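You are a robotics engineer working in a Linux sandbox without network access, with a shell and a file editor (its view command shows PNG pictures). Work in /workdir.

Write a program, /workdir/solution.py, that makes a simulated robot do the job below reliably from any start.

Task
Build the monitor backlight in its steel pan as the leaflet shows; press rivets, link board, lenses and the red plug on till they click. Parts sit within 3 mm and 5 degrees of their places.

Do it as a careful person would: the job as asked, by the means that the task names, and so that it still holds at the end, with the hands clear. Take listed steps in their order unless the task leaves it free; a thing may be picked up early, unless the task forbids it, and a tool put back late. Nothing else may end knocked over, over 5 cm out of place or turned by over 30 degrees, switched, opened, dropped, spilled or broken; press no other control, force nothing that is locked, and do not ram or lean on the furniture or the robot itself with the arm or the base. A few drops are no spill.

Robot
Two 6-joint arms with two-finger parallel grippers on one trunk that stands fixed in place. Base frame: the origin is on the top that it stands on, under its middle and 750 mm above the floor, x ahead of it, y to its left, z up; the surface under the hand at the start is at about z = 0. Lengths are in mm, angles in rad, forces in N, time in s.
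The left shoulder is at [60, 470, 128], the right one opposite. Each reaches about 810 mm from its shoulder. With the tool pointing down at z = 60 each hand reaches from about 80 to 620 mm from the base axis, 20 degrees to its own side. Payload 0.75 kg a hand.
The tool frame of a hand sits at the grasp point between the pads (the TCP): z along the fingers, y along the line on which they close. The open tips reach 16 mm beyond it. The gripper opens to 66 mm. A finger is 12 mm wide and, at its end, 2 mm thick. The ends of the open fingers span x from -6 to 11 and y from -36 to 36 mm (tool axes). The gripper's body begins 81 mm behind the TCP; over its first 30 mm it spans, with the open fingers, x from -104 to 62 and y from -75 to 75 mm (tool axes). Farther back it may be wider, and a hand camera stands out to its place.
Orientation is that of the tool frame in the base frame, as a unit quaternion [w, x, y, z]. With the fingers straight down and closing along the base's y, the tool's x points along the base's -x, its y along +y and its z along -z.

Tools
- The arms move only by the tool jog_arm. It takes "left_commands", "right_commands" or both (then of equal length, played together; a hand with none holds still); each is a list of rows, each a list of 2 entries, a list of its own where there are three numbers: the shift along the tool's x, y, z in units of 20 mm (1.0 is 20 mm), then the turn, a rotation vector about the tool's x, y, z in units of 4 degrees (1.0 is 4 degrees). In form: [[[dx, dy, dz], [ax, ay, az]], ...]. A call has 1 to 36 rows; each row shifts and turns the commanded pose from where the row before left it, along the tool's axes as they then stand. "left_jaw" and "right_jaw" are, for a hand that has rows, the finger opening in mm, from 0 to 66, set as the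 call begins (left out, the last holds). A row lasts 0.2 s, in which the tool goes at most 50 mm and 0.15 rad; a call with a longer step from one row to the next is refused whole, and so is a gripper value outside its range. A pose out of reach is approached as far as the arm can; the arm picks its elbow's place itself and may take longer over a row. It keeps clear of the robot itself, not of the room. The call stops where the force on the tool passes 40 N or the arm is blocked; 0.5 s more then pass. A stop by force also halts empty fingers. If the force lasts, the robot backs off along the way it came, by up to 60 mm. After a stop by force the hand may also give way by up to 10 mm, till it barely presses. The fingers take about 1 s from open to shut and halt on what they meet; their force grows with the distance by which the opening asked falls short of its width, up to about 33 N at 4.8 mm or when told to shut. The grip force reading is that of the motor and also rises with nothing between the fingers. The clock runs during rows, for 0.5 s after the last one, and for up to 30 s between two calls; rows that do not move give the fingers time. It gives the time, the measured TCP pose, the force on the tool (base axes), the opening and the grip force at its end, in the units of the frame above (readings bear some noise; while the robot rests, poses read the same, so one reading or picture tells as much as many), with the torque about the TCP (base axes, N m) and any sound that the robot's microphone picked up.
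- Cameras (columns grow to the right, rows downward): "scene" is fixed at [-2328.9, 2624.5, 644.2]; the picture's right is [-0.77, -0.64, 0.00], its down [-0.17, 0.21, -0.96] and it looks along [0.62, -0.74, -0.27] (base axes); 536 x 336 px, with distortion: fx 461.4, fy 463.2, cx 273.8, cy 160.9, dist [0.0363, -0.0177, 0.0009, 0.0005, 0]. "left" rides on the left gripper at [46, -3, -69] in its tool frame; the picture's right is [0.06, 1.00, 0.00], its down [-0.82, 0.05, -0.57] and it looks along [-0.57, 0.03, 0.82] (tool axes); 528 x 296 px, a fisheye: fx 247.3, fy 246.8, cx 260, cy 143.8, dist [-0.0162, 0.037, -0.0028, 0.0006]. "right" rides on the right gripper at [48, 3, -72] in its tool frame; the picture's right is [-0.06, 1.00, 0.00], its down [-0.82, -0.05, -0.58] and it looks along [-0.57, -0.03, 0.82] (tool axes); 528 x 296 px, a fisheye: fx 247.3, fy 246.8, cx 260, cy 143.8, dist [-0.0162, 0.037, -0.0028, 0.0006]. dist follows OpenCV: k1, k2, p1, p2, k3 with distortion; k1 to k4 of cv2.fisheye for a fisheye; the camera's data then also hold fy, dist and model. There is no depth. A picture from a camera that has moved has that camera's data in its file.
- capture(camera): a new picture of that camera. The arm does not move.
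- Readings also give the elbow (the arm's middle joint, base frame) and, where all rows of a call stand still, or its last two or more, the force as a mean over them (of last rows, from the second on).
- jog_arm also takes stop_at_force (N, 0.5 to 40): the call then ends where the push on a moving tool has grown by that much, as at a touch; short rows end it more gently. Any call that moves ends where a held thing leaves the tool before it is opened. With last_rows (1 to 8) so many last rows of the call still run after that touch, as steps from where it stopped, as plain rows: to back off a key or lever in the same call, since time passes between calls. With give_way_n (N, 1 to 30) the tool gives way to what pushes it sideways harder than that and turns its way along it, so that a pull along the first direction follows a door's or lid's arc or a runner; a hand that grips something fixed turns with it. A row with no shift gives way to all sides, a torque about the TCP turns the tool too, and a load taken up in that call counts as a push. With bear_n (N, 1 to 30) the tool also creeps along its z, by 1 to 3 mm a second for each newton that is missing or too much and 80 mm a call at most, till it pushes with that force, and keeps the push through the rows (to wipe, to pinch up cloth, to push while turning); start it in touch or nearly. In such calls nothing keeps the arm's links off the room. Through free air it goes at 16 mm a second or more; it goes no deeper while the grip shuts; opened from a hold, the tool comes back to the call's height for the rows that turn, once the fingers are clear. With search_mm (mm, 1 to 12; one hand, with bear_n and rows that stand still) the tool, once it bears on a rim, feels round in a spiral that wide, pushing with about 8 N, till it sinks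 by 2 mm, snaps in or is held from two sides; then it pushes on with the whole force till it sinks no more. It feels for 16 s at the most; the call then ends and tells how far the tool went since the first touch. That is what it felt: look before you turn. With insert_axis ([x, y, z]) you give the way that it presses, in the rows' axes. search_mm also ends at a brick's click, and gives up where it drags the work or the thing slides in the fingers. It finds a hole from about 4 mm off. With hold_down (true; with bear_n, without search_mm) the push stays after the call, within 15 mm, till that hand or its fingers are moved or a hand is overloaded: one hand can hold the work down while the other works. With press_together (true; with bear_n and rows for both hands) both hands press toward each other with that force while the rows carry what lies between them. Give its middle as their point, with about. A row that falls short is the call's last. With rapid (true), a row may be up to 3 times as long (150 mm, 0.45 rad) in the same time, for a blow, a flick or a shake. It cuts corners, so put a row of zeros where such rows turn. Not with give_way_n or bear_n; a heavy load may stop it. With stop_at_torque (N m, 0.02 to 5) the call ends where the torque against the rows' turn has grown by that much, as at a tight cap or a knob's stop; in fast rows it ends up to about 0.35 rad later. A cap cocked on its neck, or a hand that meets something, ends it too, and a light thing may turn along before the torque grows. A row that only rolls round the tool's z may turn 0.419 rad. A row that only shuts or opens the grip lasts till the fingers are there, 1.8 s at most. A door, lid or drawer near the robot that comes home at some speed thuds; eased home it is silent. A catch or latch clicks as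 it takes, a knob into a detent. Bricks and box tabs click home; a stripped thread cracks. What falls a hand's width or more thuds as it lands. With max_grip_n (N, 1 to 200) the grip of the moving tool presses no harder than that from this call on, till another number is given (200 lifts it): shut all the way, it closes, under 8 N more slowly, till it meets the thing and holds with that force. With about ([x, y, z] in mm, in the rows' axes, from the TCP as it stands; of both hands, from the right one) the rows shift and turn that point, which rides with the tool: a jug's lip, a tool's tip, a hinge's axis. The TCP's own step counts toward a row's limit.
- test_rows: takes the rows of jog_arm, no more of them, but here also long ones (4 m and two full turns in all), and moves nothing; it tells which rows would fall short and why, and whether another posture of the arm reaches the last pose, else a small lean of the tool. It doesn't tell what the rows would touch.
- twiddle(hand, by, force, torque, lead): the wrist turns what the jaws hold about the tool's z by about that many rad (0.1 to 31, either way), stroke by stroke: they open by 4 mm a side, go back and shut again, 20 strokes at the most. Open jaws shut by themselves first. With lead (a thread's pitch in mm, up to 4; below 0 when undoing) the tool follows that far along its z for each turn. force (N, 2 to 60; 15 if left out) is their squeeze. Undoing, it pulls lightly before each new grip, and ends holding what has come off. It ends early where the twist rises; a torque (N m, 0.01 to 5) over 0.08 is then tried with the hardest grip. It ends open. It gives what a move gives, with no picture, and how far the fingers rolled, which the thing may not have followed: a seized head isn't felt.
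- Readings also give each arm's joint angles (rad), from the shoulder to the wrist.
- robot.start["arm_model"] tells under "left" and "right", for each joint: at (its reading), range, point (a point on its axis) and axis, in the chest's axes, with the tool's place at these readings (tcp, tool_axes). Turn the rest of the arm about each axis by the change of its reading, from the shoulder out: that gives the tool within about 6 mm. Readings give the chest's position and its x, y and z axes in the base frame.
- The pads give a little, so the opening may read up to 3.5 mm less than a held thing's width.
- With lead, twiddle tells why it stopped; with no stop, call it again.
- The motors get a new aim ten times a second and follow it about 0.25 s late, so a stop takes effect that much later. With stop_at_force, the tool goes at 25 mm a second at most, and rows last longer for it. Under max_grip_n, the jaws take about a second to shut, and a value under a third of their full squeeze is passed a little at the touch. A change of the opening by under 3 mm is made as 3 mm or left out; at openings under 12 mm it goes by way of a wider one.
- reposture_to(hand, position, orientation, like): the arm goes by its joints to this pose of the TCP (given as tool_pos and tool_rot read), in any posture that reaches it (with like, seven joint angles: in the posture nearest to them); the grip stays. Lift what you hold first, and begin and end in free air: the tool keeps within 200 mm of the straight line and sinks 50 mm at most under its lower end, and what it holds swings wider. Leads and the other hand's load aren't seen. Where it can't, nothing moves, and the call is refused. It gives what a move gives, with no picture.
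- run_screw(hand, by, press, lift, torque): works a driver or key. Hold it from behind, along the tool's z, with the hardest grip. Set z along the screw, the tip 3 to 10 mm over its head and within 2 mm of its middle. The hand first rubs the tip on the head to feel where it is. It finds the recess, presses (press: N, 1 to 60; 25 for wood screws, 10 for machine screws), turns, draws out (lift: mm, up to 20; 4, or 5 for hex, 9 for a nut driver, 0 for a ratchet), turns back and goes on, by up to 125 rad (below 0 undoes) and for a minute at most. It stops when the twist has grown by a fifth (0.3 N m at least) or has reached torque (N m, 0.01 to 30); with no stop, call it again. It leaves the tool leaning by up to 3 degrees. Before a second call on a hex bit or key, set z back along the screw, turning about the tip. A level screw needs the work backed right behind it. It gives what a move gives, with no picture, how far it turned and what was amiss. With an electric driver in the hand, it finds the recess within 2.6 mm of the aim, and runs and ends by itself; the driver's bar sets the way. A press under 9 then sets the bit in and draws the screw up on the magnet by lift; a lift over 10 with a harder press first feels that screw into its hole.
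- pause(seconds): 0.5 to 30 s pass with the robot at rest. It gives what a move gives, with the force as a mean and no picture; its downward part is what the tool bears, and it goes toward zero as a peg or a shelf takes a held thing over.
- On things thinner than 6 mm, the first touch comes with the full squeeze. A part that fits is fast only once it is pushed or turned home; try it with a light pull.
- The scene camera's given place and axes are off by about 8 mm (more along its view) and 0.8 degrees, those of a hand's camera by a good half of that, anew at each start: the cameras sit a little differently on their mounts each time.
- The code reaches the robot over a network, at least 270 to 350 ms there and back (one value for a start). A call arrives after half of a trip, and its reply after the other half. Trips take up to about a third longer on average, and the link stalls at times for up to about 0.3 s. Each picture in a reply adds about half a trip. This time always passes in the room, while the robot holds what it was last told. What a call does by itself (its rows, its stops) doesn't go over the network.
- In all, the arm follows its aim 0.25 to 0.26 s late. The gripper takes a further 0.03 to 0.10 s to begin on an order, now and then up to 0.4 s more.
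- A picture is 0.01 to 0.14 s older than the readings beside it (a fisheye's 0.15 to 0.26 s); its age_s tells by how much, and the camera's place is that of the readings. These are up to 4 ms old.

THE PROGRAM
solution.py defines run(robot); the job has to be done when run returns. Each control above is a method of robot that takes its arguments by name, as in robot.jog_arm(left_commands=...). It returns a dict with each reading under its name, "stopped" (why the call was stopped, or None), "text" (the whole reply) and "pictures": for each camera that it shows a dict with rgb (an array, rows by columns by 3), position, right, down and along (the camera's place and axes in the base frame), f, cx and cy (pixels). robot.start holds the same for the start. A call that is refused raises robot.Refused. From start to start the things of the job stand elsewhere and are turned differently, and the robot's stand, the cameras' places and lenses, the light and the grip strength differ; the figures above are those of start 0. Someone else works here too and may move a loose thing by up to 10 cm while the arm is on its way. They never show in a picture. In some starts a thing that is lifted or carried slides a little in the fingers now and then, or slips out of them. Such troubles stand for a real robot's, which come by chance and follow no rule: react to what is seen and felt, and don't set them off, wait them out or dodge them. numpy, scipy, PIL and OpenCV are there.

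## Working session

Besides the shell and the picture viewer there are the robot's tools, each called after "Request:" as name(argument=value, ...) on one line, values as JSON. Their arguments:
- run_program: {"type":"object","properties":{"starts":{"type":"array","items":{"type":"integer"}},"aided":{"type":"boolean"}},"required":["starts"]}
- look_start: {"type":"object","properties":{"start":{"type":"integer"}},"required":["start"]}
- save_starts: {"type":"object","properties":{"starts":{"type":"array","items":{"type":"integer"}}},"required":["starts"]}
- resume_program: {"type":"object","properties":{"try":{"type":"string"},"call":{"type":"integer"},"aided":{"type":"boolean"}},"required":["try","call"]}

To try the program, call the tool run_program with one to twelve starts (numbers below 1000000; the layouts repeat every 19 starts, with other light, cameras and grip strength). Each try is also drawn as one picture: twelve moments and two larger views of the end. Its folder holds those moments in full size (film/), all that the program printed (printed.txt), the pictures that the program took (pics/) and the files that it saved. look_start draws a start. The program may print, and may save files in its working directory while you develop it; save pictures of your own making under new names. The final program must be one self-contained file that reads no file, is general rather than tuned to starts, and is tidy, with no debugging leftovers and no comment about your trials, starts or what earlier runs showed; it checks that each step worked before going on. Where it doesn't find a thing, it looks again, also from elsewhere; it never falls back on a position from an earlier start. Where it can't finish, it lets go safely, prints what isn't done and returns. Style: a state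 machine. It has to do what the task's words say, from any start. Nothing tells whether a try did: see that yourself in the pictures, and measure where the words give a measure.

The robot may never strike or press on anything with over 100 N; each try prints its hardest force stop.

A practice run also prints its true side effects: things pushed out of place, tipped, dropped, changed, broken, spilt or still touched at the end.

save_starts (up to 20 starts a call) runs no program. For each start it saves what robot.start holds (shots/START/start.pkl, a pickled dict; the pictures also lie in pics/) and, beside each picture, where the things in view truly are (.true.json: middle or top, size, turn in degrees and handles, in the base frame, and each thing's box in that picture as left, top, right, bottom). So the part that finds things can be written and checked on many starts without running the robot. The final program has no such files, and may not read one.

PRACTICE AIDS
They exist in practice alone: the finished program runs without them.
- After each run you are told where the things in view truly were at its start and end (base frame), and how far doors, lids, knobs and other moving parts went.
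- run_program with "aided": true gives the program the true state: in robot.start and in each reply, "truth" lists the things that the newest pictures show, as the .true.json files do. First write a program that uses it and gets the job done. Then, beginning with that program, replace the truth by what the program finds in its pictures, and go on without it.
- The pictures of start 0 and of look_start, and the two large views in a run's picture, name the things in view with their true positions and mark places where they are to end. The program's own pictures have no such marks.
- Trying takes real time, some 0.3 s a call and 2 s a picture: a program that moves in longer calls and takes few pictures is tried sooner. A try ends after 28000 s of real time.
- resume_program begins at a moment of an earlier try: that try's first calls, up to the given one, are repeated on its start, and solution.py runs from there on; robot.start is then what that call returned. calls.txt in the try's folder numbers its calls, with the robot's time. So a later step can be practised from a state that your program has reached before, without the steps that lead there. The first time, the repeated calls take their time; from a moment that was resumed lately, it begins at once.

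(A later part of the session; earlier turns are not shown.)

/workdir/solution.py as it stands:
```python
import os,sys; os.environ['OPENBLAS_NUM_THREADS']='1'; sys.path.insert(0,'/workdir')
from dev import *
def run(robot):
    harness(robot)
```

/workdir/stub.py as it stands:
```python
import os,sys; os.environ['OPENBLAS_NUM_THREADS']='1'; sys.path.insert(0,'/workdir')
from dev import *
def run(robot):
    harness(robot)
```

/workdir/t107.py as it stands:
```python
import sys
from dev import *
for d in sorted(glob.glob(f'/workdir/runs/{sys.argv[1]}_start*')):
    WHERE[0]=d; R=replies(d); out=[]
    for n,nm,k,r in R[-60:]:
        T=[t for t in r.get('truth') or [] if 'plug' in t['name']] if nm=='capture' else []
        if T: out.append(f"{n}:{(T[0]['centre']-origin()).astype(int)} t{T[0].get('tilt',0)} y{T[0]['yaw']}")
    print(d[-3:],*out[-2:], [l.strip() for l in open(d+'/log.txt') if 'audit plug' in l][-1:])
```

```bash
cd /workdir; cat src/e_move.py; sed -n 15,75p src/d_arm.py
```

```text
from d_arm import *
# ---------------------------------------------------------------- one arm: moving

STIFFNESS = np.array([83.0, 260.0, 230.0, 45.0, 80.0, 10.4]) * 1000     # N mm per rad
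SWING = np.array([8, 11, 10, 8, 9, 13]) / 1000       # the least that each joint turns on a precise approach
STILL = [[0, 0, 0], [0, 0, 0]]


class Interrupted(Exception):
    """A move was stopped short, or a held part has left the fingers."""


class Link:
    """The connection to the robot, with its latest readings and whether a part was heard to click home."""

    def __init__(self, robot):
        self.robot, self.readings, self.clicked = robot, dict(robot.start), False

    def call(self, name, **arguments):
        try:
            reply = getattr(self.robot, name)(**arguments)
        except self.robot.Refused as refusal:
            raise Interrupted(str(refusal)) from refusal
        self.readings.update({key: value for key, value in reply.items() if key.startswith(("left_", "right_"))})
        went_in, came_out = (str(reply.get("heard")).rfind(sound) for sound in ("snap", "pop"))
        if went_in != came_out:
            self.clicked = went_in > came_out
        return reply


class Arm(Kinematics):
    """Moves the fingertips to poses in the kit's frame, leading each joint by what holds it back.

    A Kalman filter keeps track of that: six frictions, the weight that makes the arm sag, six wandering offsets.
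    """

    def __init__(self, side, link):
        super().__init__(side)
        self.link = link
        self.aim = self.learnt_at = self.solve(self.tcp)
        self.drag = np.r_[4.2, 11.6, 8.2, 2.2, 2.2, 4.6, 9500, np.zeros(6)] / 1000
        self.doubt = np.diag(np.r_[0.9, 1.3, 1.2, 0.7, 0.8, 1.2, 2000, np.full(6, 3)] / 1000) ** 2
        self.blur, self.colours = 1.0, np.ones(3)       # of its camera
        self.load, self.hold = None, np.eye(4)          # the part that it holds, and that part's pose in the fingers
        self.gripped = 0.0                              # the opening at which it took the part

    def reading(self, name):
        return self.link.readings[f"{self.side}_{name}"]

    @property
    def tcp(self):
        w, x, y, z = self.reading("tool_rot")
        return pose(self.reading("tool_pos"), Rotation.from_quat([x, y, z, w]).as_matrix())

    @property
    def joints(self):
        return self.solve(self.tcp)

    @property
    def tip(self):
        return self.tip_at(self.joints)

    @property
    def opening(self):
        return float(self.reading("grip_width"))

    @property
    def slipped(self):
        return self.load is not None and self.opening < self.gripped - 3

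    def command(self, name, **arguments):
        reply = self.link.call(name, **arguments)
        if reply["stopped"] or "now the measured one" in reply["text"]:
            self.aim = self.joints
            raise Interrupted(reply["stopped"] or "out of reach")

    def send(self, aims, speed=40.0, jaw=None, rest=0):
        """Plays joint aims as rows of tool steps, none of them longer than speed (mm)."""
        rows, reached, last = [], [], self.aim
        for aim in aims:
            aim, count, excess = np.minimum(aim, JOINT_HIGH + 0.035), 0, 2      # at a limit the arm changes posture
            while excess > 1:
                count = max(count + 1, int(count * excess))
                frames = [self.chain(q)[2] for q in np.linspace(last, aim, count + 1)]
                steps = np.array([log6(inv(a) @ b) for a, b in zip(frames, frames[1:])])
                excess = max(np.linalg.norm(steps[:, :3], axis=1).max() / speed,
                             np.linalg.norm(steps[:, 3:], axis=1).max() / 0.14, np.abs(aim - last).max() / count / 0.2)
            rows += [[(step[:3] / 20).tolist(), (step[3:] / (4 * DEG)).tolist()] for step in steps]
            reached += list(np.linspace(last, aim, count + 1)[1:])
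            last = aim
        rows, reached = rows + [STILL] * rest, reached + [last] * rest
        options = {} if jaw is None else {f"{self.side}_jaw": float(np.clip(jaw, 0, 66))}
        for first in range(0, len(rows), 36):
            self.command("jog_arm", **{f"{self.side}_commands": rows[first:first + 36]}, **options)
            self.aim = reached[first:first + 36][-1]
        if self.slipped:
            raise Interrupted("the fingers are empty")

    def anchor(self):
        """Makes the robot's aim the one that is kept here, from which rows let it drift."""
        tcp = self.chain(self.aim)[2]
        x, y, z, w = Rotation.from_matrix(tcp[:3, :3]).as_quat().tolist()
        self.command("reposture_to", hand=self.side, position=tcp[:3, 3].tolist(), orientation=[w, x, y, z],
                     like=list(self.reading("joint angles")))

    def leads(self, q, ways):
        """The matrix that turns the filter's state into each joint's lead; ways are 1, -1 or 0 for at rest."""
        hand = apply(self.tip_at(q), (0, 0, -95))
        return np.c_[np.diag(ways), self.slopes(q, hand)[2] / STIFFNESS, np.eye(6)]

    def scatter(self, q, shift, turn):
        """The covariance of the joints when the fingertips scatter by so many mm and rad."""
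        back = np.linalg.pinv(self.slopes(q, self.tip_at(q)[:3, 3]))
        return back @ np.diag(np.repeat([shift, turn], 3) ** 2) @ back.T

    def follow(self, path, **options):
        """Goes through these joint angles."""
        last, aims = self.joints, []
        for q in path:
            lead = self.leads(q, np.sign(q - last) * (np.abs(q - last) > 6e-4)) @ self.drag
            if not aims and np.abs(lead + last - self.aim).max() > 0.008:
                aims.append(self.aim + 0.8 * (lead + last - self.aim))
            aims.append(q + lead)
            last = q
        self.send(aims, **options)

    def rise(self, height, way=EZ, **options):
        """Moves the fingertips up in a straight line."""
        self.follow(self.joints_near(line(self.tip, shifted(self.tip, height * way), 15)), **options)

    def lower(self, tip, clear=0.0, way=EZ, jaw=None):
        """Comes slowly down to a pose, with every joint turning one way only.

        Where the pose may be in touch with something, it first stops clear above it, to see that it is on course.
        Gives where it stopped.
        """
        poses = shifted(tip, np.outer((0, clear, clear + 6), way))
        end, near, top = self.joints_for(poses)
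        ways = np.where(end - top > -1e-3, 1, -1)
        top = near - ways * np.maximum((near - top) * ways, SWING)
        below = (poses[1] - self.tip)[2, 3]
        path = [self.joints_for(shifted(self.tip, below / way[2] * way)), top] if below > 1 else [top]
        for leeway in (0.8, 1.1, np.inf) if clear else (np.inf,):
            self.follow(path, jaw=jaw)
            self.approach(near, ways, np.maximum(1.3 * SWING, (near - top) * ways))
            stop, path = self.tip, [top]
            note("lower", (stop - poses[1])[:3, 3], self.drag[:6] * 1000)
            if norm(np.cross((stop - poses[1])[:3, 3], unit(way))) < leeway:
                break
        if clear:
            self.send([end + self.leads(end, ways) @ self.drag], speed=4)
        return stop

    def approach(self, goal, ways, run_up):
        """The last stroke to these joint angles, in free air, where what is left over tells of the joints' drag."""
        self.anchor()
        early = (self.joints - goal) * ways > -0.25 * SWING
        if early.any():
            self.follow([np.where(early, goal - ways * run_up, self.joints)])
        kept = np.exp(-np.abs(goal - self.learnt_at).max() / 1.2)
        fade = np.r_[np.ones(7), np.full(6, kept)]
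        self.drag, self.doubt, self.learnt_at = self.drag * fade, self.doubt * np.outer(fade, fade), goal
        self.doubt[7:, 7:] += (1.01 - kept ** 2) * self.scatter(goal, 1.2, 0.003)
        leads, start = self.leads(goal, ways), self.joints
        self.send([goal + leads @ self.drag], speed=4)
        telling = np.eye(6)[((self.joints - start) * ways > 0.0015) | ((goal - self.joints) * ways > 0)]
        noise = self.scatter(goal, 0.35, 0.0023) + np.eye(6) * 0.0008 ** 2
        self.learn(telling @ leads, telling @ (self.aim - self.joints), telling @ noise @ telling.T)

    def learn(self, leads, seen, noise):
        miss, cover = seen - leads @ self.drag, leads @ self.doubt @ leads.T + noise
        cover = cover * max(1, miss @ np.linalg.solve(cover, miss) / 25)
        gain = self.doubt @ leads.T @ np.linalg.inv(cover)
        self.drag, self.doubt = self.drag + gain @ miss, self.doubt - gain @ leads @ self.doubt

    def slide(self, shift):
        """Moves the fingertips by a small shift, making up for what the joints' friction swallows."""
        goal = wish = shifted(self.tip, shift)
        for _ in range(4):
            self.follow([self.joints_for(wish)], speed=3)
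            miss = (goal - self.tip)[:3, 3]
            note("slide", miss)
            if norm(miss[:2]) < 0.35:
                break
            wish = shifted(wish, 0.6 * miss)

    def bear(self, force):
        """Pushes down with this force where the fingertips are."""
        q = self.joints
        self.send([q + self.leads(q, np.zeros(6)) @ self.drag - force * self.slopes(q, self.tip[:3, 3])[2] / STIFFNESS],
                  speed=10)

    def jaws(self, opening):
        self.send([], jaw=opening, rest=3)

    def __init__(self, side):
        self.side, self.sign = side, -1.0 if side == "left" else 1.0
        self.shoulder = np.array([60, -470 * self.sign, 128])
        self.offsets, self.base = np.zeros(6), np.eye(4)
        along = unit([-0.579, -0.0345 * self.sign, 0.8147])
        across = unit(np.cross(along, np.cross([-0.0602 * self.sign, 0.998, 0], along)))
        self.camera = self.mount = pose((48, 0, -88), np.c_[across, np.cross(along, across), along])
        self.mount_weight = np.diag(1 / np.array([6, 6, 6, 0.01, 0.01, 0.01]) ** 2)
        self.sightings = []

    def chain(self, q):
        """The joints' axes, a point on each, and the TCP, all in the base frame."""
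        s = self.sign
        first = about(2, s * q[0])
        second = first @ about(1, q[1])
        third = second @ about(1, q[2] - np.pi / 2)
        fourth = third @ about(0, s * q[3])
        fifth = fourth @ about(1, q[4])
        elbow = self.shoulder + second @ UPPER_ARM
        wrist = elbow + third[:, 0] * FOREARM
        axes = np.array([s * EZ, first[:, 1], first[:, 1], s * third[:, 0], fourth[:, 1], s * fifth[:, 0]])
        points = np.array([self.shoulder, self.shoulder, elbow, wrist, wrist, wrist])
        return axes, points, pose(wrist + fifth[:, 0] * WRIST, fifth @ about(0, s * q[5]) @ TOOL)

    def solve(self, tcp):
        """The joint angles for TCP poses in the base frame; the arm is stretched where one is too far."""
        to = tcp[..., :3, 3] - tcp[..., :3, 2] * WRIST - self.shoulder
        upper, skew, span = norm(UPPER_ARM), np.arctan2(UPPER_ARM[0], UPPER_ARM[2]), np.linalg.norm(to, axis=-1)
        lift = np.arccos(np.clip((upper ** 2 + span ** 2 - FOREARM ** 2) / (2 * upper * span), -1, 1))
        fold = np.arccos(np.clip((upper ** 2 + FOREARM ** 2 - span ** 2) / (2 * upper * FOREARM), -1, 1))
        turn = np.arctan2(to[..., 1], to[..., 0])
        shoulder = np.arctan2(np.hypot(to[..., 0], to[..., 1]), to[..., 2]) - lift - skew
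        elbow = np.pi - fold + skew
        rest = about(1, np.pi / 2 - shoulder - elbow) @ about(2, -turn) @ tcp[..., :3, :3] @ TOOL.T
        return np.stack([self.sign * turn, shoulder, elbow,
                         self.sign * np.arctan2(rest[..., 1, 0], -rest[..., 2, 0]),
                         np.arccos(np.clip(rest[..., 0, 0], -1, 1)),
                         self.sign * np.arctan2(rest[..., 0, 1], rest[..., 0, 2])], -1)

    def tip_at(self, q):
        return self.base @ self.chain(q + self.offsets)[2] @ TIP

    def joints_for(self, tip):
        return self.solve(inv(self.base) @ tip @ inv(TIP)) - self.offsets

    def joints_near(self, tips):
        """Joint angles that take the fingertips to these poses; the hand is turned where the limits demand it."""
        tips = np.array(tips)
        for _ in range(8):
            path = np.clip(self.joints_for(tips), JOINT_LOW - 0.01, JOINT_HIGH + 0.01)
            tips[:, :3, :3] = [self.tip_at(q)[:3, :3] for q in path]
        return path

    def slopes(self, q, point):
        """How a point that rides on the hand shifts, and how the hand turns, with each joint."""
        axes, points, _ = self.chain(q + self.offsets)
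        axes = axes @ self.base[:3, :3].T
        return np.r_[np.cross(axes, point - apply(self.base, points)).T, axes.T]

    def view_slopes(self, q):
```

```bash
cd /workdir; grep -n "row\b" src/h_plan.py; cp stub.py solution.py; cp src/*.py src/head.txt bak/src_035/
```

```text
233:        for row, arm, start in zip(first, arms, starts):
234:            row += (arm.side == side) * 2.0 * (np.abs(start.tips[:, :3, :3] - tip[:3, :3]).max((1, 2)) < 0.4)
```

Request:
run_program(starts=[171,172,175,177,179,181,184,186,187,189,183,182], aided=true)

```text
start 171: the program ran to its end; ended at 1341 s after 733 calls; force stops 0; side effects: none; picture: runs/035_start171/film.png
truly, at the start (base frame, mm): white light bar middle [378.0, 180.0, 19.0], turned 0.0 degrees; white light bar middle [378.0, 245.0, 19.0], turned 0.0 degrees; round lens middle [474.0, 29.0, 12.0], turned 139.0 degrees; round lens middle [411.0, -237.0, 12.0], turned 120.0 degrees; round lens middle [395.0, -331.0, 9.0], turned 1.0 degrees; black push rivet middle [428.0, -146.0, 13.0], turned -64.0 degrees; round lens middle [481.0, -331.0, 9.0], turned 111.0 degrees; round lens middle [544.0, -315.0, 9.0], turned 24.0 degrees; black push rivet middle [358.0, -255.0, 17.0], turned -90.0 degrees; green link board middle [296.0, -285.0, 15.0], turned 90.0 degrees; red power plug middle [430.0, 135.0, 13.0], turned -62.0 degrees; red power lead middle [438.0, 108.0, 29.0]; steel backlight pan middle [378.0, -5.0, 17.0], turned -90.0 degrees; black kit board middle [378.0, -5.0, 8.0], turned -90.0 degrees; leaflet middle [646.0, -5.0, 133.0], turned -90.0 degrees; yellow cloth middle [404.0, 422.0, 22.0], its own corners [[294.0, 391.0, 1.0], [418.0, 385.0, 1.0], [448.0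, 502.0, 1.0], [375.0, 368.0, 22.0]], 18% lying open
truly, at the end (base frame, mm): white light bar middle [344.0, -5.0, 19.0], turned -90.0 degrees; white light bar middle [412.0, -4.0, 19.0], turned -90.0 degrees; round lens middle [412.0, 42.0, 23.0], turned 97.0 degrees; round lens middle [343.0, 41.0, 23.0], turned 153.0 degrees; round lens middle [344.0, -63.0, 23.0], turned 146.0 degrees; black push rivet middle [344.0, -93.0, 19.0], turned 106.0 degrees; round lens middle [412.0, -10.0, 23.0], turned 177.0 degrees; round lens middle [344.0, -11.0, 23.0], turned -102.0 degrees; round lens middle [412.0, -62.0, 23.0], turned 24.0 degrees; black push rivet middle [412.0, -93.0, 19.0], turned -81.0 degrees; green link board middle [377.0, 87.0, 27.0], turned -90.0 degrees; red power plug middle [377.0, 87.0, 38.0], turned -90.0 degrees; yellow cloth middle [404.0, 422.0, 22.0], its own corners [[294.0, 391.0, 1.0], [418.0, 385.0, 1.0], [448.0, 502.0, 1.0], [375.0, 368.0, 22.0]], 18% lying open; red power lead middle [413.0, 76.0, 40.0]; coils carton middle [308.0, 434.0, -194.0], turned -91.0 degrees; black kit board middle [378.0, -5.0, 8.0], turned -90.0 degrees
S B:igaf-uci B:igafuci R:igafuc R:igLigafucPc K:igafuc L:igafuc L:igafuc L:igafuc L:igafuc L:igafucPc L:igafuc P:igLigigLigafucPcA. | 12/12 cpu 143 real 2183

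start 172: the program ran to its end; ended at 1239 s after 687 calls; force stops 0; side effects: none; picture: runs/035_start172/film.png
truly, at the start (base frame, mm): white light bar middle [328.0, 230.0, 19.0], turned 0.0 degrees; white light bar middle [328.0, 295.0, 19.0], turned 0.0 degrees; round lens middle [286.0, -125.0, 12.0], turned -83.0 degrees; round lens middle [429.0, -213.0, 12.0], turned 165.0 degrees; black push rivet middle [407.0, -139.0, 13.0], turned -56.0 degrees; round lens middle [457.0, 119.0, 12.0], turned -137.0 degrees; round lens middle [456.0, -263.0, 12.0], turned 61.0 degrees; round lens middle [334.0, -244.0, 12.0], turned 25.0 degrees; black push rivet middle [312.0, -294.0, 6.0], turned -92.0 degrees; green link board middle [238.0, -180.0, 15.0], turned 0.0 degrees; red power plug middle [381.0, 186.0, 13.0], turned 153.0 degrees; red power lead middle [427.0, 145.0, 16.0]; steel backlight pan middle [328.0, 45.0, 17.0], turned -90.0 degrees; black kit board middle [328.0, 45.0, 8.0], turned -90.0 degrees; leaflet middle [596.0, 45.0, 133.0], turned -90.0 degrees; yellow cloth middle [354.0, 472.0, 22.0], its own corners [[244.0, 441.0, 1.0], [368.0, 435.0, 1.0], [398.0, 552.0, 1.0], [325.0, 418.0, 22.0]], 18% lying open
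truly, at the end (base frame, mm): white light bar middle [294.0, 44.0, 19.0], turned -90.0 degrees; white light bar middle [361.0, 44.0, 19.0], turned -90.0 degrees; round lens middle [361.0, 38.0, 23.0], turned -39.0 degrees; round lens middle [294.0, 38.0, 23.0], turned -168.0 degrees; round lens middle [294.0, -14.0, 23.0], turned -143.0 degrees; black push rivet middle [293.0, -43.0, 19.0], turned -7.0 degrees; round lens middle [361.0, 90.0, 23.0], turned -153.0 degrees; round lens middle [294.0, 90.0, 23.0], turned 10.0 degrees; green link board middle [327.0, 137.0, 27.0], turned -90.0 degrees; red power plug middle [327.0, 137.0, 38.0], turned -89.0 degrees; yellow cloth middle [354.0, 472.0, 22.0], its own corners [[244.0, 441.0, 1.0], [368.0, 435.0, 1.0], [398.0, 552.0, 1.0], [325.0, 418.0, 22.0]], 18% lying open; red power lead middle [395.0, 137.0, 40.0]; steel backlight pan middle [327.0, 45.0, 17.0], turned -90.0 degrees; black kit board middle [328.0, 45.0, 8.0], turned -90.0 degrees; coils carton middle [258.0, 484.0, -194.0], turned -91.0 degrees; sockets carton middle [378.0, 484.0, -196.0], turned -95.0 degrees
S B:igafuci B:igafuci R:igafuc R:igLigaf-ucPc K:igigigafuc L:igafuc L:igafuc L:igafuc L:igafuc L:igafucPc L:igafuc P:igaf-ucPcA. | 12/12 cpu 112 real 1961

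start 175: the program ran to its end; ended at 968 s after 535 calls; force stops 0; side effects: none; picture: runs/035_start175/film.png
truly, at the start (base frame, mm): white light bar middle [328.0, 230.0, 19.0], turned 0.0 degrees; white light bar middle [328.0, 295.0, 19.0], turned 0.0 degrees; round lens middle [427.0, -30.0, 12.0], turned 31.0 degrees; round lens middle [377.0, -269.0, 12.0], turned -170.0 degrees; round lens middle [451.0, -269.0, 12.0], turned 82.0 degrees; black push rivet middle [427.0, -62.0, 13.0], turned -22.0 degrees; round lens middle [429.0, 91.0, 12.0], turned 119.0 degrees; round lens middle [338.0, -244.0, 12.0], turned 62.0 degrees; round lens middle [400.0, -232.0, 12.0], turned -11.0 degrees; black push rivet middle [215.0, -307.0, 6.0], turned -143.0 degrees; green link board middle [238.0, -180.0, 15.0], turned 0.0 degrees; red power plug middle [381.0, 187.0, 13.0], turned -121.0 degrees; steel backlight pan middle [328.0, 45.0, 17.0], turned -90.0 degrees; red power lead middle [426.0, 150.0, 16.0]; black kit board middle [328.0, 45.0, 8.0], turned -90.0 degrees; leaflet middle [596.0, 45.0, 133.0], turned -90.0 degrees
truly, at the end (base frame, mm): white light bar middle [363.0, 46.0, 19.0], turned -90.0 degrees; white light bar middle [294.0, 46.0, 19.0], turned -90.0 degrees; round lens middle [363.0, 40.0, 23.0], turned 127.0 degrees; round lens middle [294.0, 92.0, 23.0], turned -93.0 degrees; round lens middle [294.0, -12.0, 23.0], turned 109.0 degrees; black push rivet middle [295.0, -42.0, 19.0], turned 126.0 degrees; round lens middle [363.0, 92.0, 23.0], turned 115.0 degrees; round lens middle [363.0, -12.0, 23.0], turned 70.0 degrees; round lens middle [294.0, 40.0, 23.0], turned 25.0 degrees; green link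 board middle [329.0, 138.0, 27.0], turned -89.0 degrees; red power plug middle [329.0, 138.0, 38.0], turned -89.0 degrees; yellow cloth middle [354.0, 472.0, 22.0], its own corners [[244.0, 441.0, 1.0], [368.0, 435.0, 1.0], [398.0, 552.0, 1.0], [325.0, 418.0, 22.0]], 18% lying open; red power lead middle [396.0, 138.0, 39.0]; steel backlight pan middle [329.0, 46.0, 17.0], turned -90.0 degrees; black kit board middle [328.0, 45.0, 8.0], turned -90.0 degrees; coils carton middle [258.0, 484.0, -194.0], turned -91.0 degrees
S B:igafuci B:igaf-uci R:igafuc R:igafuc K:igafuc L:igafuc L:igaf-uc L:igafuc L:igafuc L:igafuc L:igafuc P:igafucPcA. | 12/12 cpu 100 real 1668

start 177: the program ran to its end; ended at 961 s after 530 calls; force stops 0; side effects: none; picture: runs/035_start177/film.png
truly, at the start (base frame, mm): white light bar middle [328.0, 230.0, 19.0], turned 0.0 degrees; white light bar middle [328.0, 295.0, 19.0], turned 0.0 degrees; round lens middle [432.0, -40.0, 12.0], turned -49.0 degrees; round lens middle [498.0, -280.0, 5.0], turned 124.0 degrees; round lens middle [329.0, -179.0, 12.0], turned -29.0 degrees; black push rivet middle [451.0, -156.0, 13.0], turned -80.0 degrees; round lens middle [468.0, -83.0, 12.0], turned -170.0 degrees; round lens middle [334.0, -267.0, 12.0], turned 142.0 degrees; round lens middle [433.0, -269.0, 12.0], turned 180.0 degrees; black push rivet middle [273.0, -175.0, 13.0], turned 25.0 degrees; green link board middle [261.0, -262.0, 15.0], turned -34.0 degrees; red power plug middle [453.0, 121.0, 13.0], turned -30.0 degrees; steel backlight pan middle [328.0, 45.0, 17.0], turned -90.0 degrees; black kit board middle [328.0, 45.0, 8.0], turned -90.0 degrees; red power lead middle [426.0, 151.0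, 14.0]; leaflet middle [596.0, 45.0, 133.0], turned -90.0 degrees
truly, at the end (base frame, mm): white light bar middle [362.0, 45.0, 19.0], turned -90.0 degrees; white light bar middle [294.0, 45.0, 19.0], turned -90.0 degrees; round lens middle [294.0, 91.0, 23.0], turned -46.0 degrees; round lens middle [293.0, -13.0, 23.0], turned 180.0 degrees; black push rivet middle [293.0, -43.0, 19.0], turned 164.0 degrees; round lens middle [362.0, 39.0, 23.0], turned -165.0 degrees; round lens middle [362.0, 91.0, 23.0], turned -148.0 degrees; round lens middle [294.0, 39.0, 23.0], turned -156.0 degrees; green link board middle [327.0, 137.0, 27.0], turned -90.0 degrees; red power plug middle [327.0, 137.0, 38.0], turned -90.0 degrees; yellow cloth middle [354.0, 472.0, 22.0], its own corners [[244.0, 441.0, 1.0], [367.0, 435.0, 1.0], [398.0, 553.0, 1.0], [325.0, 418.0, 22.0]], 18% lying open; red power lead middle [376.0, 145.0, 36.0]; steel backlight pan middle [327.0, 45.0, 17.0], turned -90.0 degrees; black kit board middle [328.0, 45.0, 8.0], turned -90.0 degrees; coils carton middle [258.0, 484.0, -194.0], turned -91.0 degrees; sockets carton middle [378.0, 484.0, -196.0], turned -95.0 degrees
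truly, parts that move: spares box lid flap turns from 90 (shut) to 0 (open) degrees: 0 at the start, 0 to 0 on the way, 0 at the end; spares box lid turns from 90 (shut) to 0 (open) degrees: -0 at the start, -0 to -0 on the way, -0 at the end
S B:igafuci B:igafuci R:igafu~uc R:igafuc K:igafuc L:igafuc L:igafuc L:igafuc L:igafuc L:igafuc L:igafuc P:igaf----ucPcA. | 12/12 cpu 102 real 1700

start 179: the program ran to its end; ended at 960 s after 502 calls; force stops 0; side effects: none; picture: runs/035_start179/film.png
truly, at the start (base frame, mm): white light bar middle [278.0, 230.0, 19.0], turned 0.0 degrees; white light bar middle [278.0, 295.0, 19.0], turned 0.0 degrees; round lens middle [372.0, 32.0, 12.0], turned -113.0 degrees; round lens middle [403.0, -282.0, 9.0], turned 163.0 degrees; round lens middle [443.0, -254.0, 9.0], turned 138.0 degrees; black push rivet middle [385.0, -32.0, 13.0], turned -27.0 degrees; round lens middle [421.0, -7.0, 12.0], turned 52.0 degrees; round lens middle [413.0, -207.0, 12.0], turned -13.0 degrees; round lens middle [305.0, -245.0, 12.0], turned 163.0 degrees; black push rivet middle [263.0, -231.0, 13.0], turned -77.0 degrees; green link board middle [232.0, -175.0, 15.0], turned -93.0 degrees; red power plug middle [329.0, 187.0, 13.0], turned -10.0 degrees; red power lead middle [370.0, 161.0, 19.0]; steel backlight pan middle [278.0, 45.0, 17.0], turned -90.0 degrees; black kit board middle [278.0, 45.0, 8.0], turned -90.0 degrees; leaflet middle [546.0, 45.0, 133.0], turned -90.0 degrees
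truly, at the end (base frame, mm): white light bar middle [312.0, 44.0, 19.0], turned -90.0 degrees; white light bar middle [244.0, 45.0, 19.0], turned -90.0 degrees; round lens middle [312.0, 90.0, 23.0], turned -158.0 degrees; round lens middle [312.0, -14.0, 23.0], turned -50.0 degrees; round lens middle [244.0, -13.0, 23.0], turned 102.0 degrees; black push rivet middle [244.0, -43.0, 19.0], turned -48.0 degrees; round lens middle [244.0, 39.0, 23.0], turned 90.0 degrees; round lens middle [244.0, 91.0, 23.0], turned -6.0 degrees; round lens middle [312.0, 38.0, 23.0], turned -171.0 degrees; green link board middle [278.0, 137.0, 27.0], turned 90.0 degrees; red power plug middle [278.0, 137.0, 38.0], turned -89.0 degrees; yellow cloth middle [304.0, 472.0, 22.0], its own corners [[194.0, 441.0, 1.0], [317.0, 435.0, 1.0], [348.0, 553.0, 1.0], [275.0, 418.0, 22.0]], 18% lying open; red power lead middle [344.0, 133.0, 43.0]; steel backlight pan middle [278.0, 45.0, 17.0], turned -90.0 degrees; black kit board middle [278.0, 45.0, 8.0], turned -90.0 degrees; feet carton middle [588.0, -385.0, 25.0], turned -83.0 degrees
S B:igafuci B:igafuci R:igafuc R:igafuc K:igafuc L:igafuc L:igafuc L:igafuc L:igafuc L:igafuc L:igafucPc P:igafucPcA. | 12/12 cpu 100 real 1627

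start 181: the program ran to its end; ended at 1146 s after 664 calls; force stops 0; side effects: none; picture: runs/035_start181/film.png
truly, at the start (base frame, mm): white light bar middle [328.0, 230.0, 19.0], turned 0.0 degrees; white light bar middle [328.0, 295.0, 19.0], turned 0.0 degrees; round lens middle [328.0, -259.0, 12.0], turned 15.0 degrees; round lens middle [357.0, -182.0, 12.0], turned -35.0 degrees; black push rivet middle [467.0, -153.0, 13.0], turned 47.0 degrees; round lens middle [432.0, 11.0, 12.0], turned 52.0 degrees; round lens middle [349.0, -221.0, 12.0], turned -4.0 degrees; round lens middle [366.0, -284.0, 5.0], turned -75.0 degrees; black push rivet middle [242.0, -186.0, 13.0], turned -33.0 degrees; green link board middle [216.0, -284.0, 13.0], turned -149.0 degrees; red power plug middle [378.0, 187.0, 13.0], turned -6.0 degrees; steel backlight pan middle [328.0, 45.0, 17.0], turned -90.0 degrees; black kit board middle [328.0, 45.0, 8.0], turned -90.0 degrees; red power lead middle [417.0, 164.0, 20.0]; leaflet middle [596.0, 45.0, 133.0], turned -90.0 degrees; feet carton middle [638.0, -385.0, 25.0], turned -83.0 degrees
truly, at the end (base frame, mm): white light bar middle [362.0, 45.0, 19.0], turned -90.0 degrees; white light bar middle [294.0, 45.0, 19.0], turned -90.0 degrees; round lens middle [362.0, -13.0, 23.0], turned -172.0 degrees; round lens middle [294.0, 39.0, 23.0], turned 28.0 degrees; round lens middle [362.0, 39.0, 23.0], turned 3.0 degrees; black push rivet middle [293.0, -43.0, 19.0], turned 133.0 degrees; round lens middle [362.0, 91.0, 23.0], turned 53.0 degrees; round lens middle [294.0, 91.0, 23.0], turned -2.0 degrees; round lens middle [294.0, -13.0, 23.0], turned -105.0 degrees; black push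 rivet middle [361.0, -43.0, 19.0], turned -33.0 degrees; green link board middle [327.0, 137.0, 27.0], turned 90.0 degrees; red power plug middle [327.0, 137.0, 38.0], turned -89.0 degrees; yellow cloth middle [354.0, 472.0, 22.0], its own corners [[244.0, 441.0, 1.0], [368.0, 435.0, 1.0], [398.0, 552.0, 1.0], [325.0, 418.0, 22.0]], 18% lying open; red power lead middle [393.0, 130.0, 46.0]; steel backlight pan middle [327.0, 45.0, 17.0], turned -90.0 degrees; black kit board middle [328.0, 45.0, 8.0], turned -90.0 degrees
truly, parts that move: spares box lid flap turns from 90 (shut) to 0 (open) degrees: 0 at the start, 0 to 0 on the way, 0 at the end; spares box lid turns from 90 (shut) to 0 (open) degrees: -0 at the start, -0 to -0 on the way, -0 at the end
S B:igafuci B:igafuci R:igafuc R:igLigafucPc K:igLigafuc L:igafuc L:igafuc L:igafucPc L:igafucPc L:igafucPc L:igafuc P:igaf--ucPcA. | 12/12 pop@421 pop@479 pop@536 cpu 109 real 1863

start 184: the program ran to its end; ended at 908 s after 493 calls; force stops 0; side effects: none; picture: runs/035_start184/film.png
truly, at the start (base frame, mm): white light bar middle [328.0, 230.0, 19.0], turned 0.0 degrees; white light bar middle [328.0, 295.0, 19.0], turned 0.0 degrees; round lens middle [428.0, 51.0, 12.0], turned 137.0 degrees; round lens middle [395.0, -213.0, 12.0], turned -4.0 degrees; round lens middle [399.0, -267.0, 12.0], turned 150.0 degrees; black push rivet middle [427.0, -63.0, 13.0], turned -3.0 degrees; round lens middle [311.0, -135.0, 12.0], turned -116.0 degrees; round lens middle [467.0, -245.0, 12.0], turned -12.0 degrees; round lens middle [341.0, -223.0, 12.0], turned -180.0 degrees; black push rivet middle [257.0, -294.0, 6.0], turned 88.0 degrees; green link board middle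 [271.0, -205.0, 15.0], turned -173.0 degrees; red power plug middle [377.0, 185.0, 13.0], turned 10.0 degrees; steel backlight pan middle [328.0, 45.0, 17.0], turned -90.0 degrees; black kit board middle [328.0, 45.0, 8.0], turned -90.0 degrees; red power lead middle [407.0, 168.0, 20.0]; feet carton middle [638.0, -385.0, 25.0], turned -83.0 degrees
truly, at the end (base frame, mm): white light bar middle [293.0, 45.0, 19.0], turned -90.0 degrees; white light bar middle [362.0, 44.0, 19.0], turned -90.0 degrees; round lens middle [362.0, 90.0, 23.0], turned 85.0 degrees; round lens middle [293.0, -13.0, 23.0], turned 21.0 degrees; round lens middle [362.0, 38.0, 23.0], turned 172.0 degrees; black push rivet middle [294.0, -43.0, 19.0], turned -160.0 degrees; round lens middle [293.0, 91.0, 23.0], turned -149.0 degrees; round lens middle [293.0, 39.0, 23.0], turned -171.0 degrees; green link board middle [327.0, 137.0, 27.0], turned 90.0 degrees; red power plug middle [327.0, 137.0, 38.0], turned -90.0 degrees; yellow cloth middle [354.0, 472.0, 22.0], its own corners [[244.0, 441.0, 1.0], [368.0, 435.0, 1.0], [398.0, 552.0, 1.0], [325.0, 418.0, 22.0]], 18% lying open; red power lead middle [392.0, 140.0, 40.0]; steel backlight pan middle [327.0, 45.0, 17.0], turned -90.0 degrees; black kit board middle [328.0, 45.0, 8.0], turned -90.0 degrees; coils carton middle [258.0, 484.0, -194.0], turned -91.0 degrees; bezel clips carton middle [638.0, 395.0, 21.0], turned -96.0 degrees
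truly, parts that move: spares box lid turns from 90 (shut) to 0 (open) degrees: -0 at the start, -0 to -0 on the way, -0 at the end
S B:igafuci B:igafuci R:igafuc R:igafuc K:igafuc L:igafuc L:igafuc L:igafuc L:igafuc L:igafuc L:igafuc P:igafucPcA. | 12/12 cpu 101 real 1564

start 186: the program ran to its end; ended at 1118 s after 612 calls; force stops 0; side effects: none; picture: runs/035_start186/film.png
truly, at the start (base frame, mm): white light bar middle [328.0, 230.0, 19.0], turned 0.0 degrees; white light bar middle [328.0, 295.0, 19.0], turned 0.0 degrees; round lens middle [468.0, 147.0, 12.0], turned -100.0 degrees; round lens middle [486.0, -218.0, 12.0], turned 42.0 degrees; round lens middle [344.0, -301.0, 5.0], turned -106.0 degrees; black push rivet middle [469.0, -73.0, 13.0], turned 13.0 degrees; round lens middle [320.0, -128.0, 12.0], turned 140.0 degrees; round lens middle [351.0, -183.0, 12.0], turned 93.0 degrees; round lens middle [497.0, -280.0, 5.0], turned -17.0 degrees; black push rivet middle [257.0, -231.0, 13.0], turned -12.0 degrees; green link board middle [307.0, -284.0, 12.0], turned -3.0 degrees; red power plug middle [423.0, 18.0, 14.0], turned -39.0 degrees; red power lead middle [425.0, 80.0, 27.0]; steel backlight pan middle [328.0, 45.0, 17.0], turned -90.0 degrees; black kit board middle [328.0, 45.0, 8.0], turned -90.0 degrees; leaflet middle [599.0, 65.0, 133.0], turned -90.0 degrees
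truly, at the end (base frame, mm): white light bar middle [361.0, 45.0, 19.0], turned -90.0 degrees; white light bar middle [293.0, 45.0, 19.0], turned -90.0 degrees; round lens middle [361.0, 91.0, 23.0], turned -60.0 degrees; round lens middle [361.0, 39.0, 23.0], turned 75.0 degrees; round lens middle [293.0, -13.0, 23.0], turned -47.0 degrees; black push rivet middle [293.0, -43.0, 19.0], turned 102.0 degrees; round lens middle [294.0, 91.0, 23.0], turned 174.0 degrees; round lens middle [293.0, 39.0, 23.0], turned 103.0 degrees; green link board middle [327.0, 137.0, 27.0], turned -89.0 degrees; red power plug middle [327.0, 137.0, 38.0], turned -89.0 degrees; yellow cloth middle [354.0, 472.0, 22.0], its own corners [[244.0, 441.0, 1.0], [367.0, 435.0, 1.0], [398.0, 553.0, 1.0], [325.0, 418.0, 22.0]], 18% lying open; red power lead middle [388.0, 111.0, 35.0]; steel backlight pan middle [327.0, 45.0, 17.0], turned -90.0 degrees; black kit board middle [328.0, 45.0, 8.0], turned -90.0 degrees; coils carton middle [258.0, 484.0, -194.0], turned -91.0 degrees; sockets carton middle [378.0, 484.0, -196.0], turned -95.0 degrees
S B:igafuci B:igafuci R:igafuc R:igLigafuc K:igafuc L:iS L:igafuc L:igafuc L:igafuc L:igafuc L:igafuc L:igLigafuc P:igafucPcA. | 12/12 cpu 111 real 1802

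start 187: the program ran to its end; ended at 994 s after 543 calls; force stops 0; side effects: none; picture: runs/035_start187/film.png
truly, at the start (base frame, mm): white light bar middle [328.0, 230.0, 19.0], turned 0.0 degrees; white light bar middle [328.0, 295.0, 19.0], turned 0.0 degrees; round lens middle [455.0, 84.0, 12.0], turned 102.0 degrees; round lens middle [365.0, -281.0, 9.0], turned 22.0 degrees; round lens middle [482.0, -241.0, 12.0], turned 169.0 degrees; round lens middle [421.0, 69.0, 12.0], turned 95.0 degrees; round lens middle [399.0, -239.0, 12.0], turned -72.0 degrees; round lens middle [467.0, -207.0, 12.0], turned -84.0 degrees; black push rivet middle [321.0, -350.0, 6.0], turned -44.0 degrees; green link board middle [257.0, -168.0, 15.0], turned -155.0 degrees; red power plug middle [443.0, 121.0, 13.0], turned 26.0 degrees; red power lead middle [414.0, 138.0, 23.0]; steel backlight pan middle [328.0, 45.0, 17.0], turned -90.0 degrees; black kit board middle [328.0, 45.0, 8.0], turned -90.0 degrees; leaflet middle [596.0, 45.0, 133.0], turned -90.0 degrees; yellow cloth middle [354.0, 472.0, 22.0], its own corners [[244.0, 441.0, 1.0], [368.0, 435.0, 1.0], [398.0, 552.0, 1.0], [325.0, 418.0, 22.0]], 18% lying open
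truly, at the end (base frame, mm): white light bar middle [361.0, 46.0, 19.0], turned -90.0 degrees; white light bar middle [294.0, 46.0, 19.0], turned -90.0 degrees; round lens middle [294.0, 92.0, 23.0], turned 90.0 degrees; round lens middle [293.0, -12.0, 23.0], turned -167.0 degrees; round lens middle [361.0, 40.0, 23.0], turned -153.0 degrees; black push rivet middle [361.0, -42.0, 19.0], turned -166.0 degrees; round lens middle [361.0, 92.0, 23.0], turned 42.0 degrees; round lens middle [361.0, -12.0, 23.0], turned -47.0 degrees; round lens middle [294.0, 40.0, 23.0], turned -54.0 degrees; black push rivet middle [293.0, -42.0, 19.0], turned 141.0 degrees; green link board middle [327.0, 138.0, 27.0], turned -90.0 degrees; red power plug middle [327.0, 138.0, 38.0], turned -90.0 degrees; yellow cloth middle [354.0, 472.0, 22.0], its own corners [[244.0, 441.0, 1.0], [368.0, 435.0, 1.0], [398.0, 552.0, 1.0], [325.0, 418.0, 22.0]], 18% lying open; red power lead middle [390.0, 141.0, 38.0]; steel backlight pan middle [327.0, 46.0, 17.0], turned -90.0 degrees; black kit board middle [328.0, 45.0, 8.0], turned -90.0 degrees
S B:igafuci B:igafuci R:igafuRc R:igafuc K:iS K:igafucPc L:igafuc L:igafuc L:igafuc L:igafuc L:igafuc L:igafuc P:igafucPcA. | 12/12 stopped in row 2 (left hand)@150 cpu 104 real 1663

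start 189: the program ran to its end; ended at 1089 s after 607 calls; force stops 0; side effects: none; picture: runs/035_start189/film.png
truly, at the start (base frame, mm): white light bar middle [328.0, 230.0, 19.0], turned 0.0 degrees; white light bar middle [328.0, 295.0, 19.0], turned 0.0 degrees; round lens middle [462.0, 90.0, 12.0], turned -1.0 degrees; round lens middle [434.0, -281.0, 9.0], turned 150.0 degrees; round lens middle [479.0, -267.0, 12.0], turned -57.0 degrees; round lens middle [323.0, 185.0, 12.0], turned 135.0 degrees; round lens middle [434.0, -208.0, 12.0], turned -139.0 degrees; round lens middle [481.0, -230.0, 12.0], turned 33.0 degrees; black push rivet middle [291.0, -183.0, 13.0], turned -33.0 degrees; green link board middle [289.0, -266.0, 15.0], turned -1.0 degrees; red power plug middle [440.0, 122.0, 13.0], turned -49.0 degrees; red power lead middle [431.0, 150.0, 14.0]; steel backlight pan middle [328.0, 45.0, 17.0], turned -90.0 degrees; black kit board middle [328.0, 45.0, 8.0], turned -90.0 degrees; leaflet middle [596.0, 45.0, 133.0], turned -90.0 degrees; yellow cloth middle [354.0, 472.0, 22.0], its own corners [[244.0, 441.0, 1.0], [368.0, 435.0, 1.0], [398.0, 552.0, 1.0], [325.0, 418.0, 22.0]], 18% lying open
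truly, at the end (base frame, mm): white light bar middle [362.0, 45.0, 19.0], turned -90.0 degrees; white light bar middle [293.0, 45.0, 19.0], turned -90.0 degrees; round lens middle [361.0, 91.0, 23.0], turned -14.0 degrees; round lens middle [294.0, -13.0, 23.0], turned -57.0 degrees; black push rivet middle [293.0, -43.0, 19.0], turned -7.0 degrees; round lens middle [293.0, 91.0, 23.0], turned 161.0 degrees; round lens middle [293.0, 39.0, 23.0], turned -112.0 degrees; round lens middle [362.0, 39.0, 23.0], turned 71.0 degrees; green link board middle [327.0, 137.0, 27.0], turned -90.0 degrees; red power plug middle [327.0, 137.0, 38.0], turned -90.0 degrees; yellow cloth middle [354.0, 472.0, 22.0], its own corners [[244.0, 441.0, 1.0], [368.0, 435.0, 1.0], [398.0, 552.0, 1.0], [325.0, 418.0, 22.0]], 18% lying open; red power lead middle [379.0, 138.0, 45.0]; steel backlight pan middle [327.0, 45.0, 17.0], turned -90.0 degrees; black kit board middle [328.0, 45.0, 8.0], turned -90.0 degrees; coils carton middle [258.0, 484.0, -194.0], turned -91.0 degrees; feet carton middle [638.0, -385.0, 25.0], turned -83.0 degrees
truly, parts that move: spares box lid flap turns from 90 (shut) to 0 (open) degrees: 0 at the start, 0 to 0 on the way, 0 at the end; spares box lid turns from 90 (shut) to 0 (open) degrees: -0 at the start, -0 to -0 on the way, -0 at the end
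S B:igafuci B:igafuci R:igaf-uc R:igLigafuc K:igafuc L:igafuc L:igafuc L:igafuc L:igafuc L:igafuc L:igafuc P:igLigaf-ucPcA. | 12/12 cpu 112 real 1797

start 183: the program ran to its end; ended at 1071 s after 586 calls; force stops 0; side effects: none; picture: runs/035_start183/film.png
truly, at the start (base frame, mm): white light bar middle [328.0, 230.0, 19.0], turned 0.0 degrees; white light bar middle [328.0, 295.0, 19.0], turned 0.0 degrees; round lens middle [341.0, -138.0, 12.0], turned 15.0 degrees; round lens middle [396.0, -217.0, 12.0], turned -44.0 degrees; round lens middle [471.0, -188.0, 12.0], turned -128.0 degrees; black push rivet middle [438.0, -137.0, 13.0], turned -39.0 degrees; round lens middle [294.0, -125.0, 12.0], turned 23.0 degrees; round lens middle [341.0, -189.0, 12.0], turned 167.0 degrees; round lens middle [354.0, -242.0, 12.0], turned -57.0 degrees; black push rivet middle [271.0, -156.0, 13.0], turned 42.0 degrees; green link board middle [309.0, -318.0, 8.0], turned -140.0 degrees; red power plug middle [467.0, 31.0, 13.0], turned 81.0 degrees; steel backlight pan middle [328.0, 45.0, 17.0], turned -90.0 degrees; red power lead middle [416.0, 60.0, 17.0]; black kit board middle [328.0, 45.0, 8.0], turned -90.0 degrees; leaflet middle [596.0, 45.0, 133.0], turned -90.0 degrees
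truly, at the end (base frame, mm): white light bar middle [362.0, 45.0, 19.0], turned -90.0 degrees; white light bar middle [294.0, 45.0, 19.0], turned -90.0 degrees; round lens middle [294.0, 39.0, 23.0], turned 18.0 degrees; round lens middle [294.0, -13.0, 23.0], turned -29.0 degrees; round lens middle [294.0, 91.0, 23.0], turned -103.0 degrees; black push rivet middle [294.0, -43.0, 19.0], turned 128.0 degrees; round lens middle [362.0, 91.0, 23.0], turned 19.0 degrees; round lens middle [362.0, -13.0, 23.0], turned 170.0 degrees; round lens middle [362.0, 39.0, 23.0], turned -75.0 degrees; green link board middle [328.0, 137.0, 27.0], turned -90.0 degrees; red power plug middle [328.0, 137.0, 38.0], turned -89.0 degrees; yellow cloth middle [354.0, 472.0, 22.0], its own corners [[244.0, 441.0, 1.0], [368.0, 435.0, 1.0], [398.0, 552.0, 1.0], [325.0, 418.0, 22.0]], 18% lying open; red power lead middle [378.0, 127.0, 34.0]; steel backlight pan middle [328.0, 45.0, 17.0], turned -90.0 degrees; black kit board middle [328.0, 45.0, 8.0], turned -90.0 degrees; coils carton middle [258.0, 484.0, -194.0], turned -91.0 degrees
truly, parts that move: spares box lid turns from 90 (shut) to 0 (open) degrees: -0 at the start, -0 to -0 on the way, -0 at the end
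S B:igafuci B:igafuci R:igafuc R:igafuc K:igigafuc L:igafuc L:igafuc L:igafuc L:igafuc L:igafuc L:igafuc P:igLigaf-ucPcA. | 12/12 cpu 117 real 1766

start 182: the program ran to its end; ended at 1127 s after 613 calls; force stops 0; side effects: none; picture: runs/035_start182/film.png
truly, at the start (base frame, mm): white light bar middle [328.0, 180.0, 19.0], turned 0.0 degrees; white light bar middle [328.0, 245.0, 19.0], turned 0.0 degrees; round lens middle [454.0, -183.0, 12.0], turned 44.0 degrees; round lens middle [379.0, -308.0, 12.0], turned -54.0 degrees; round lens middle [454.0, -285.0, 12.0], turned -63.0 degrees; black push rivet middle [437.0, 43.0, 13.0], turned -59.0 degrees; round lens middle [391.0, -211.0, 12.0], turned -126.0 degrees; round lens middle [497.0, -326.0, 5.0], turned 125.0 degrees; round lens middle [343.0, -273.0, 12.0], turned 28.0 degrees; black push rivet middle [271.0, -261.0, 13.0], turned 14.0 degrees; green link board middle [231.0, -336.0, 12.0], turned 135.0 degrees; red power plug middle [383.0, 134.0, 13.0], turned 105.0 degrees; steel backlight pan middle [328.0, -5.0, 17.0], turned -90.0 degrees; black kit board middle [328.0, -5.0, 8.0], turned -90.0 degrees; red power lead middle [423.0, 87.0, 16.0]; leaflet middle [596.0, -5.0, 133.0], turned -90.0 degrees
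truly, at the end (base frame, mm): white light bar middle [362.0, -5.0, 19.0], turned -90.0 degrees; white light bar middle [294.0, -5.0, 19.0], turned -90.0 degrees; round lens middle [294.0, -11.0, 23.0], turned 74.0 degrees; round lens middle [362.0, -11.0, 23.0], turned -15.0 degrees; black push rivet middle [294.0, -93.0, 19.0], turned -164.0 degrees; round lens middle [294.0, -63.0, 23.0], turned -130.0 degrees; round lens middle [362.0, 41.0, 23.0], turned -142.0 degrees; round lens middle [294.0, 41.0, 23.0], turned 59.0 degrees; green link board middle [328.0, 87.0, 27.0], turned -89.0 degrees; red power plug middle [327.0, 87.0, 38.0], turned -89.0 degrees; yellow cloth middle [354.0, 422.0, 22.0], its own corners [[244.0, 391.0, 1.0], [367.0, 385.0, 1.0], [398.0, 503.0, 1.0], [325.0, 368.0, 22.0]], 18% lying open; red power lead middle [392.0, 92.0, 40.0]; coils carton middle [258.0, 434.0, -194.0], turned -91.0 degrees; black kit board middle [328.0, -5.0, 8.0], turned -90.0 degrees; steel backlight pan middle [328.0, -5.0, 17.0], turned -90.0 degrees; sockets carton middle [378.0, 434.0, -196.0], turned -95.0 degrees
S B:igafuci B:igafuci R:igafuc R:igLigafuc K:igafuc L:igaf-uc L:igafuc L:igafuc L:igafuc L:igafuc L:igafuc P:igLigaf-ucPcA. | 12/12 cpu 113 real 1891
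```

```bash
cd /workdir; python3 t107.py 035; sed -n '/^def harness/,/^def replay/p' dev.py; cat lg.sh
```

```text
171 729:[-1 92 38] t0 y-90.0 731:[-1 92 38] t0 y-90.0 ['audit plug 1.34']
172 683:[-1 92 38] t0 y-89.0 685:[-1 92 38] t0 y-89.0 ['audit plug 1.42']
175 531:[ 1 93 38] t0 y-89.0 533:[ 1 93 38] t0 y-89.0 ['audit plug 1.53']
177 526:[-1 92 38] t0 y-90.0 528:[-1 92 38] t0 y-90.0 ['audit plug 1.56']
179 498:[ 0 92 38] t0 y-89.0 500:[ 0 92 38] t0 y-89.0 ['audit plug 1.48']
181 660:[-1 92 38] t0 y-89.0 662:[-1 92 38] t0 y-89.0 ['audit plug 1.48']
182 609:[-1 92 38] t0 y-89.0 611:[-1 92 38] t0 y-89.0 ['audit plug 1.44']
183 582:[ 0 92 38] t0 y-89.0 584:[ 0 92 38] t0 y-89.0 ['audit plug 1.43']
184 489:[-1 92 38] t0 y-90.0 491:[-1 92 38] t0 y-90.0 ['audit plug 1.23']
186 608:[-1 92 38] t0 y-89.0 610:[-1 92 38] t0 y-89.0 ['audit plug 1.18']
187 539:[-1 93 38] t0 y-90.0 541:[-1 93 38] t0 y-90.0 ['audit plug 1.23']
189 603:[-1 92 38] t0 y-90.0 605:[-1 92 38] t0 y-90.0 ['audit plug 1.19']
def harness(robot,ck=None,until=None,skip=()):
    import traceback
    out=sys.stdout; sys.stdout=open('log.txt','w'); t0=time.time(); err=''
    robot=Spy(robot,int(os.path.basename(ck)[2:].split('_')[0]) if ck else 0,True); hook(True,until)
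    try:
        if ck: job,st=load(ck,robot); job.run(st)
        else: job=Job(robot); job.seats[:]=[s for s in job.seats if s.kind not in skip]; job.run()
    except SystemExit: pass
    except Exception: err=traceback.format_exc(); print(err)
    sys.stdout.close(); sys.stdout=out
    print(''.join(TRAIL),f'| {sum(bool(s.part) for s in job.seats)}/12',*robot.events,f'cpu {time.process_time():.0f} real {time.time()-t0:.0f}',err[-500:])
def replay(ck,states=1):
# lg.sh run start from to : condensed log
awk -v a="$3" -v b="$4" '$0~a{f=1} b!=""&&$0~b{f=0} f' runs/$1_start$2/log.txt | grep -v "^CHOOSE\|    lower \|cord end\|    load (\|    tilt 0\|trial.*False\|seen .* -[0-9.]* \[" | sed -e 's/  */ /g; s/\[ /[/g; s/ \]/]/g; s/ cpu [0-9.]*//; s/ t=[0-9.]*//; s/ False$//' | awk '/^[A-Z][A-Z]/{printf "\n%s",$0;next}{printf " |%s",$0}' | cut -c1-${W:-420}; echo
```

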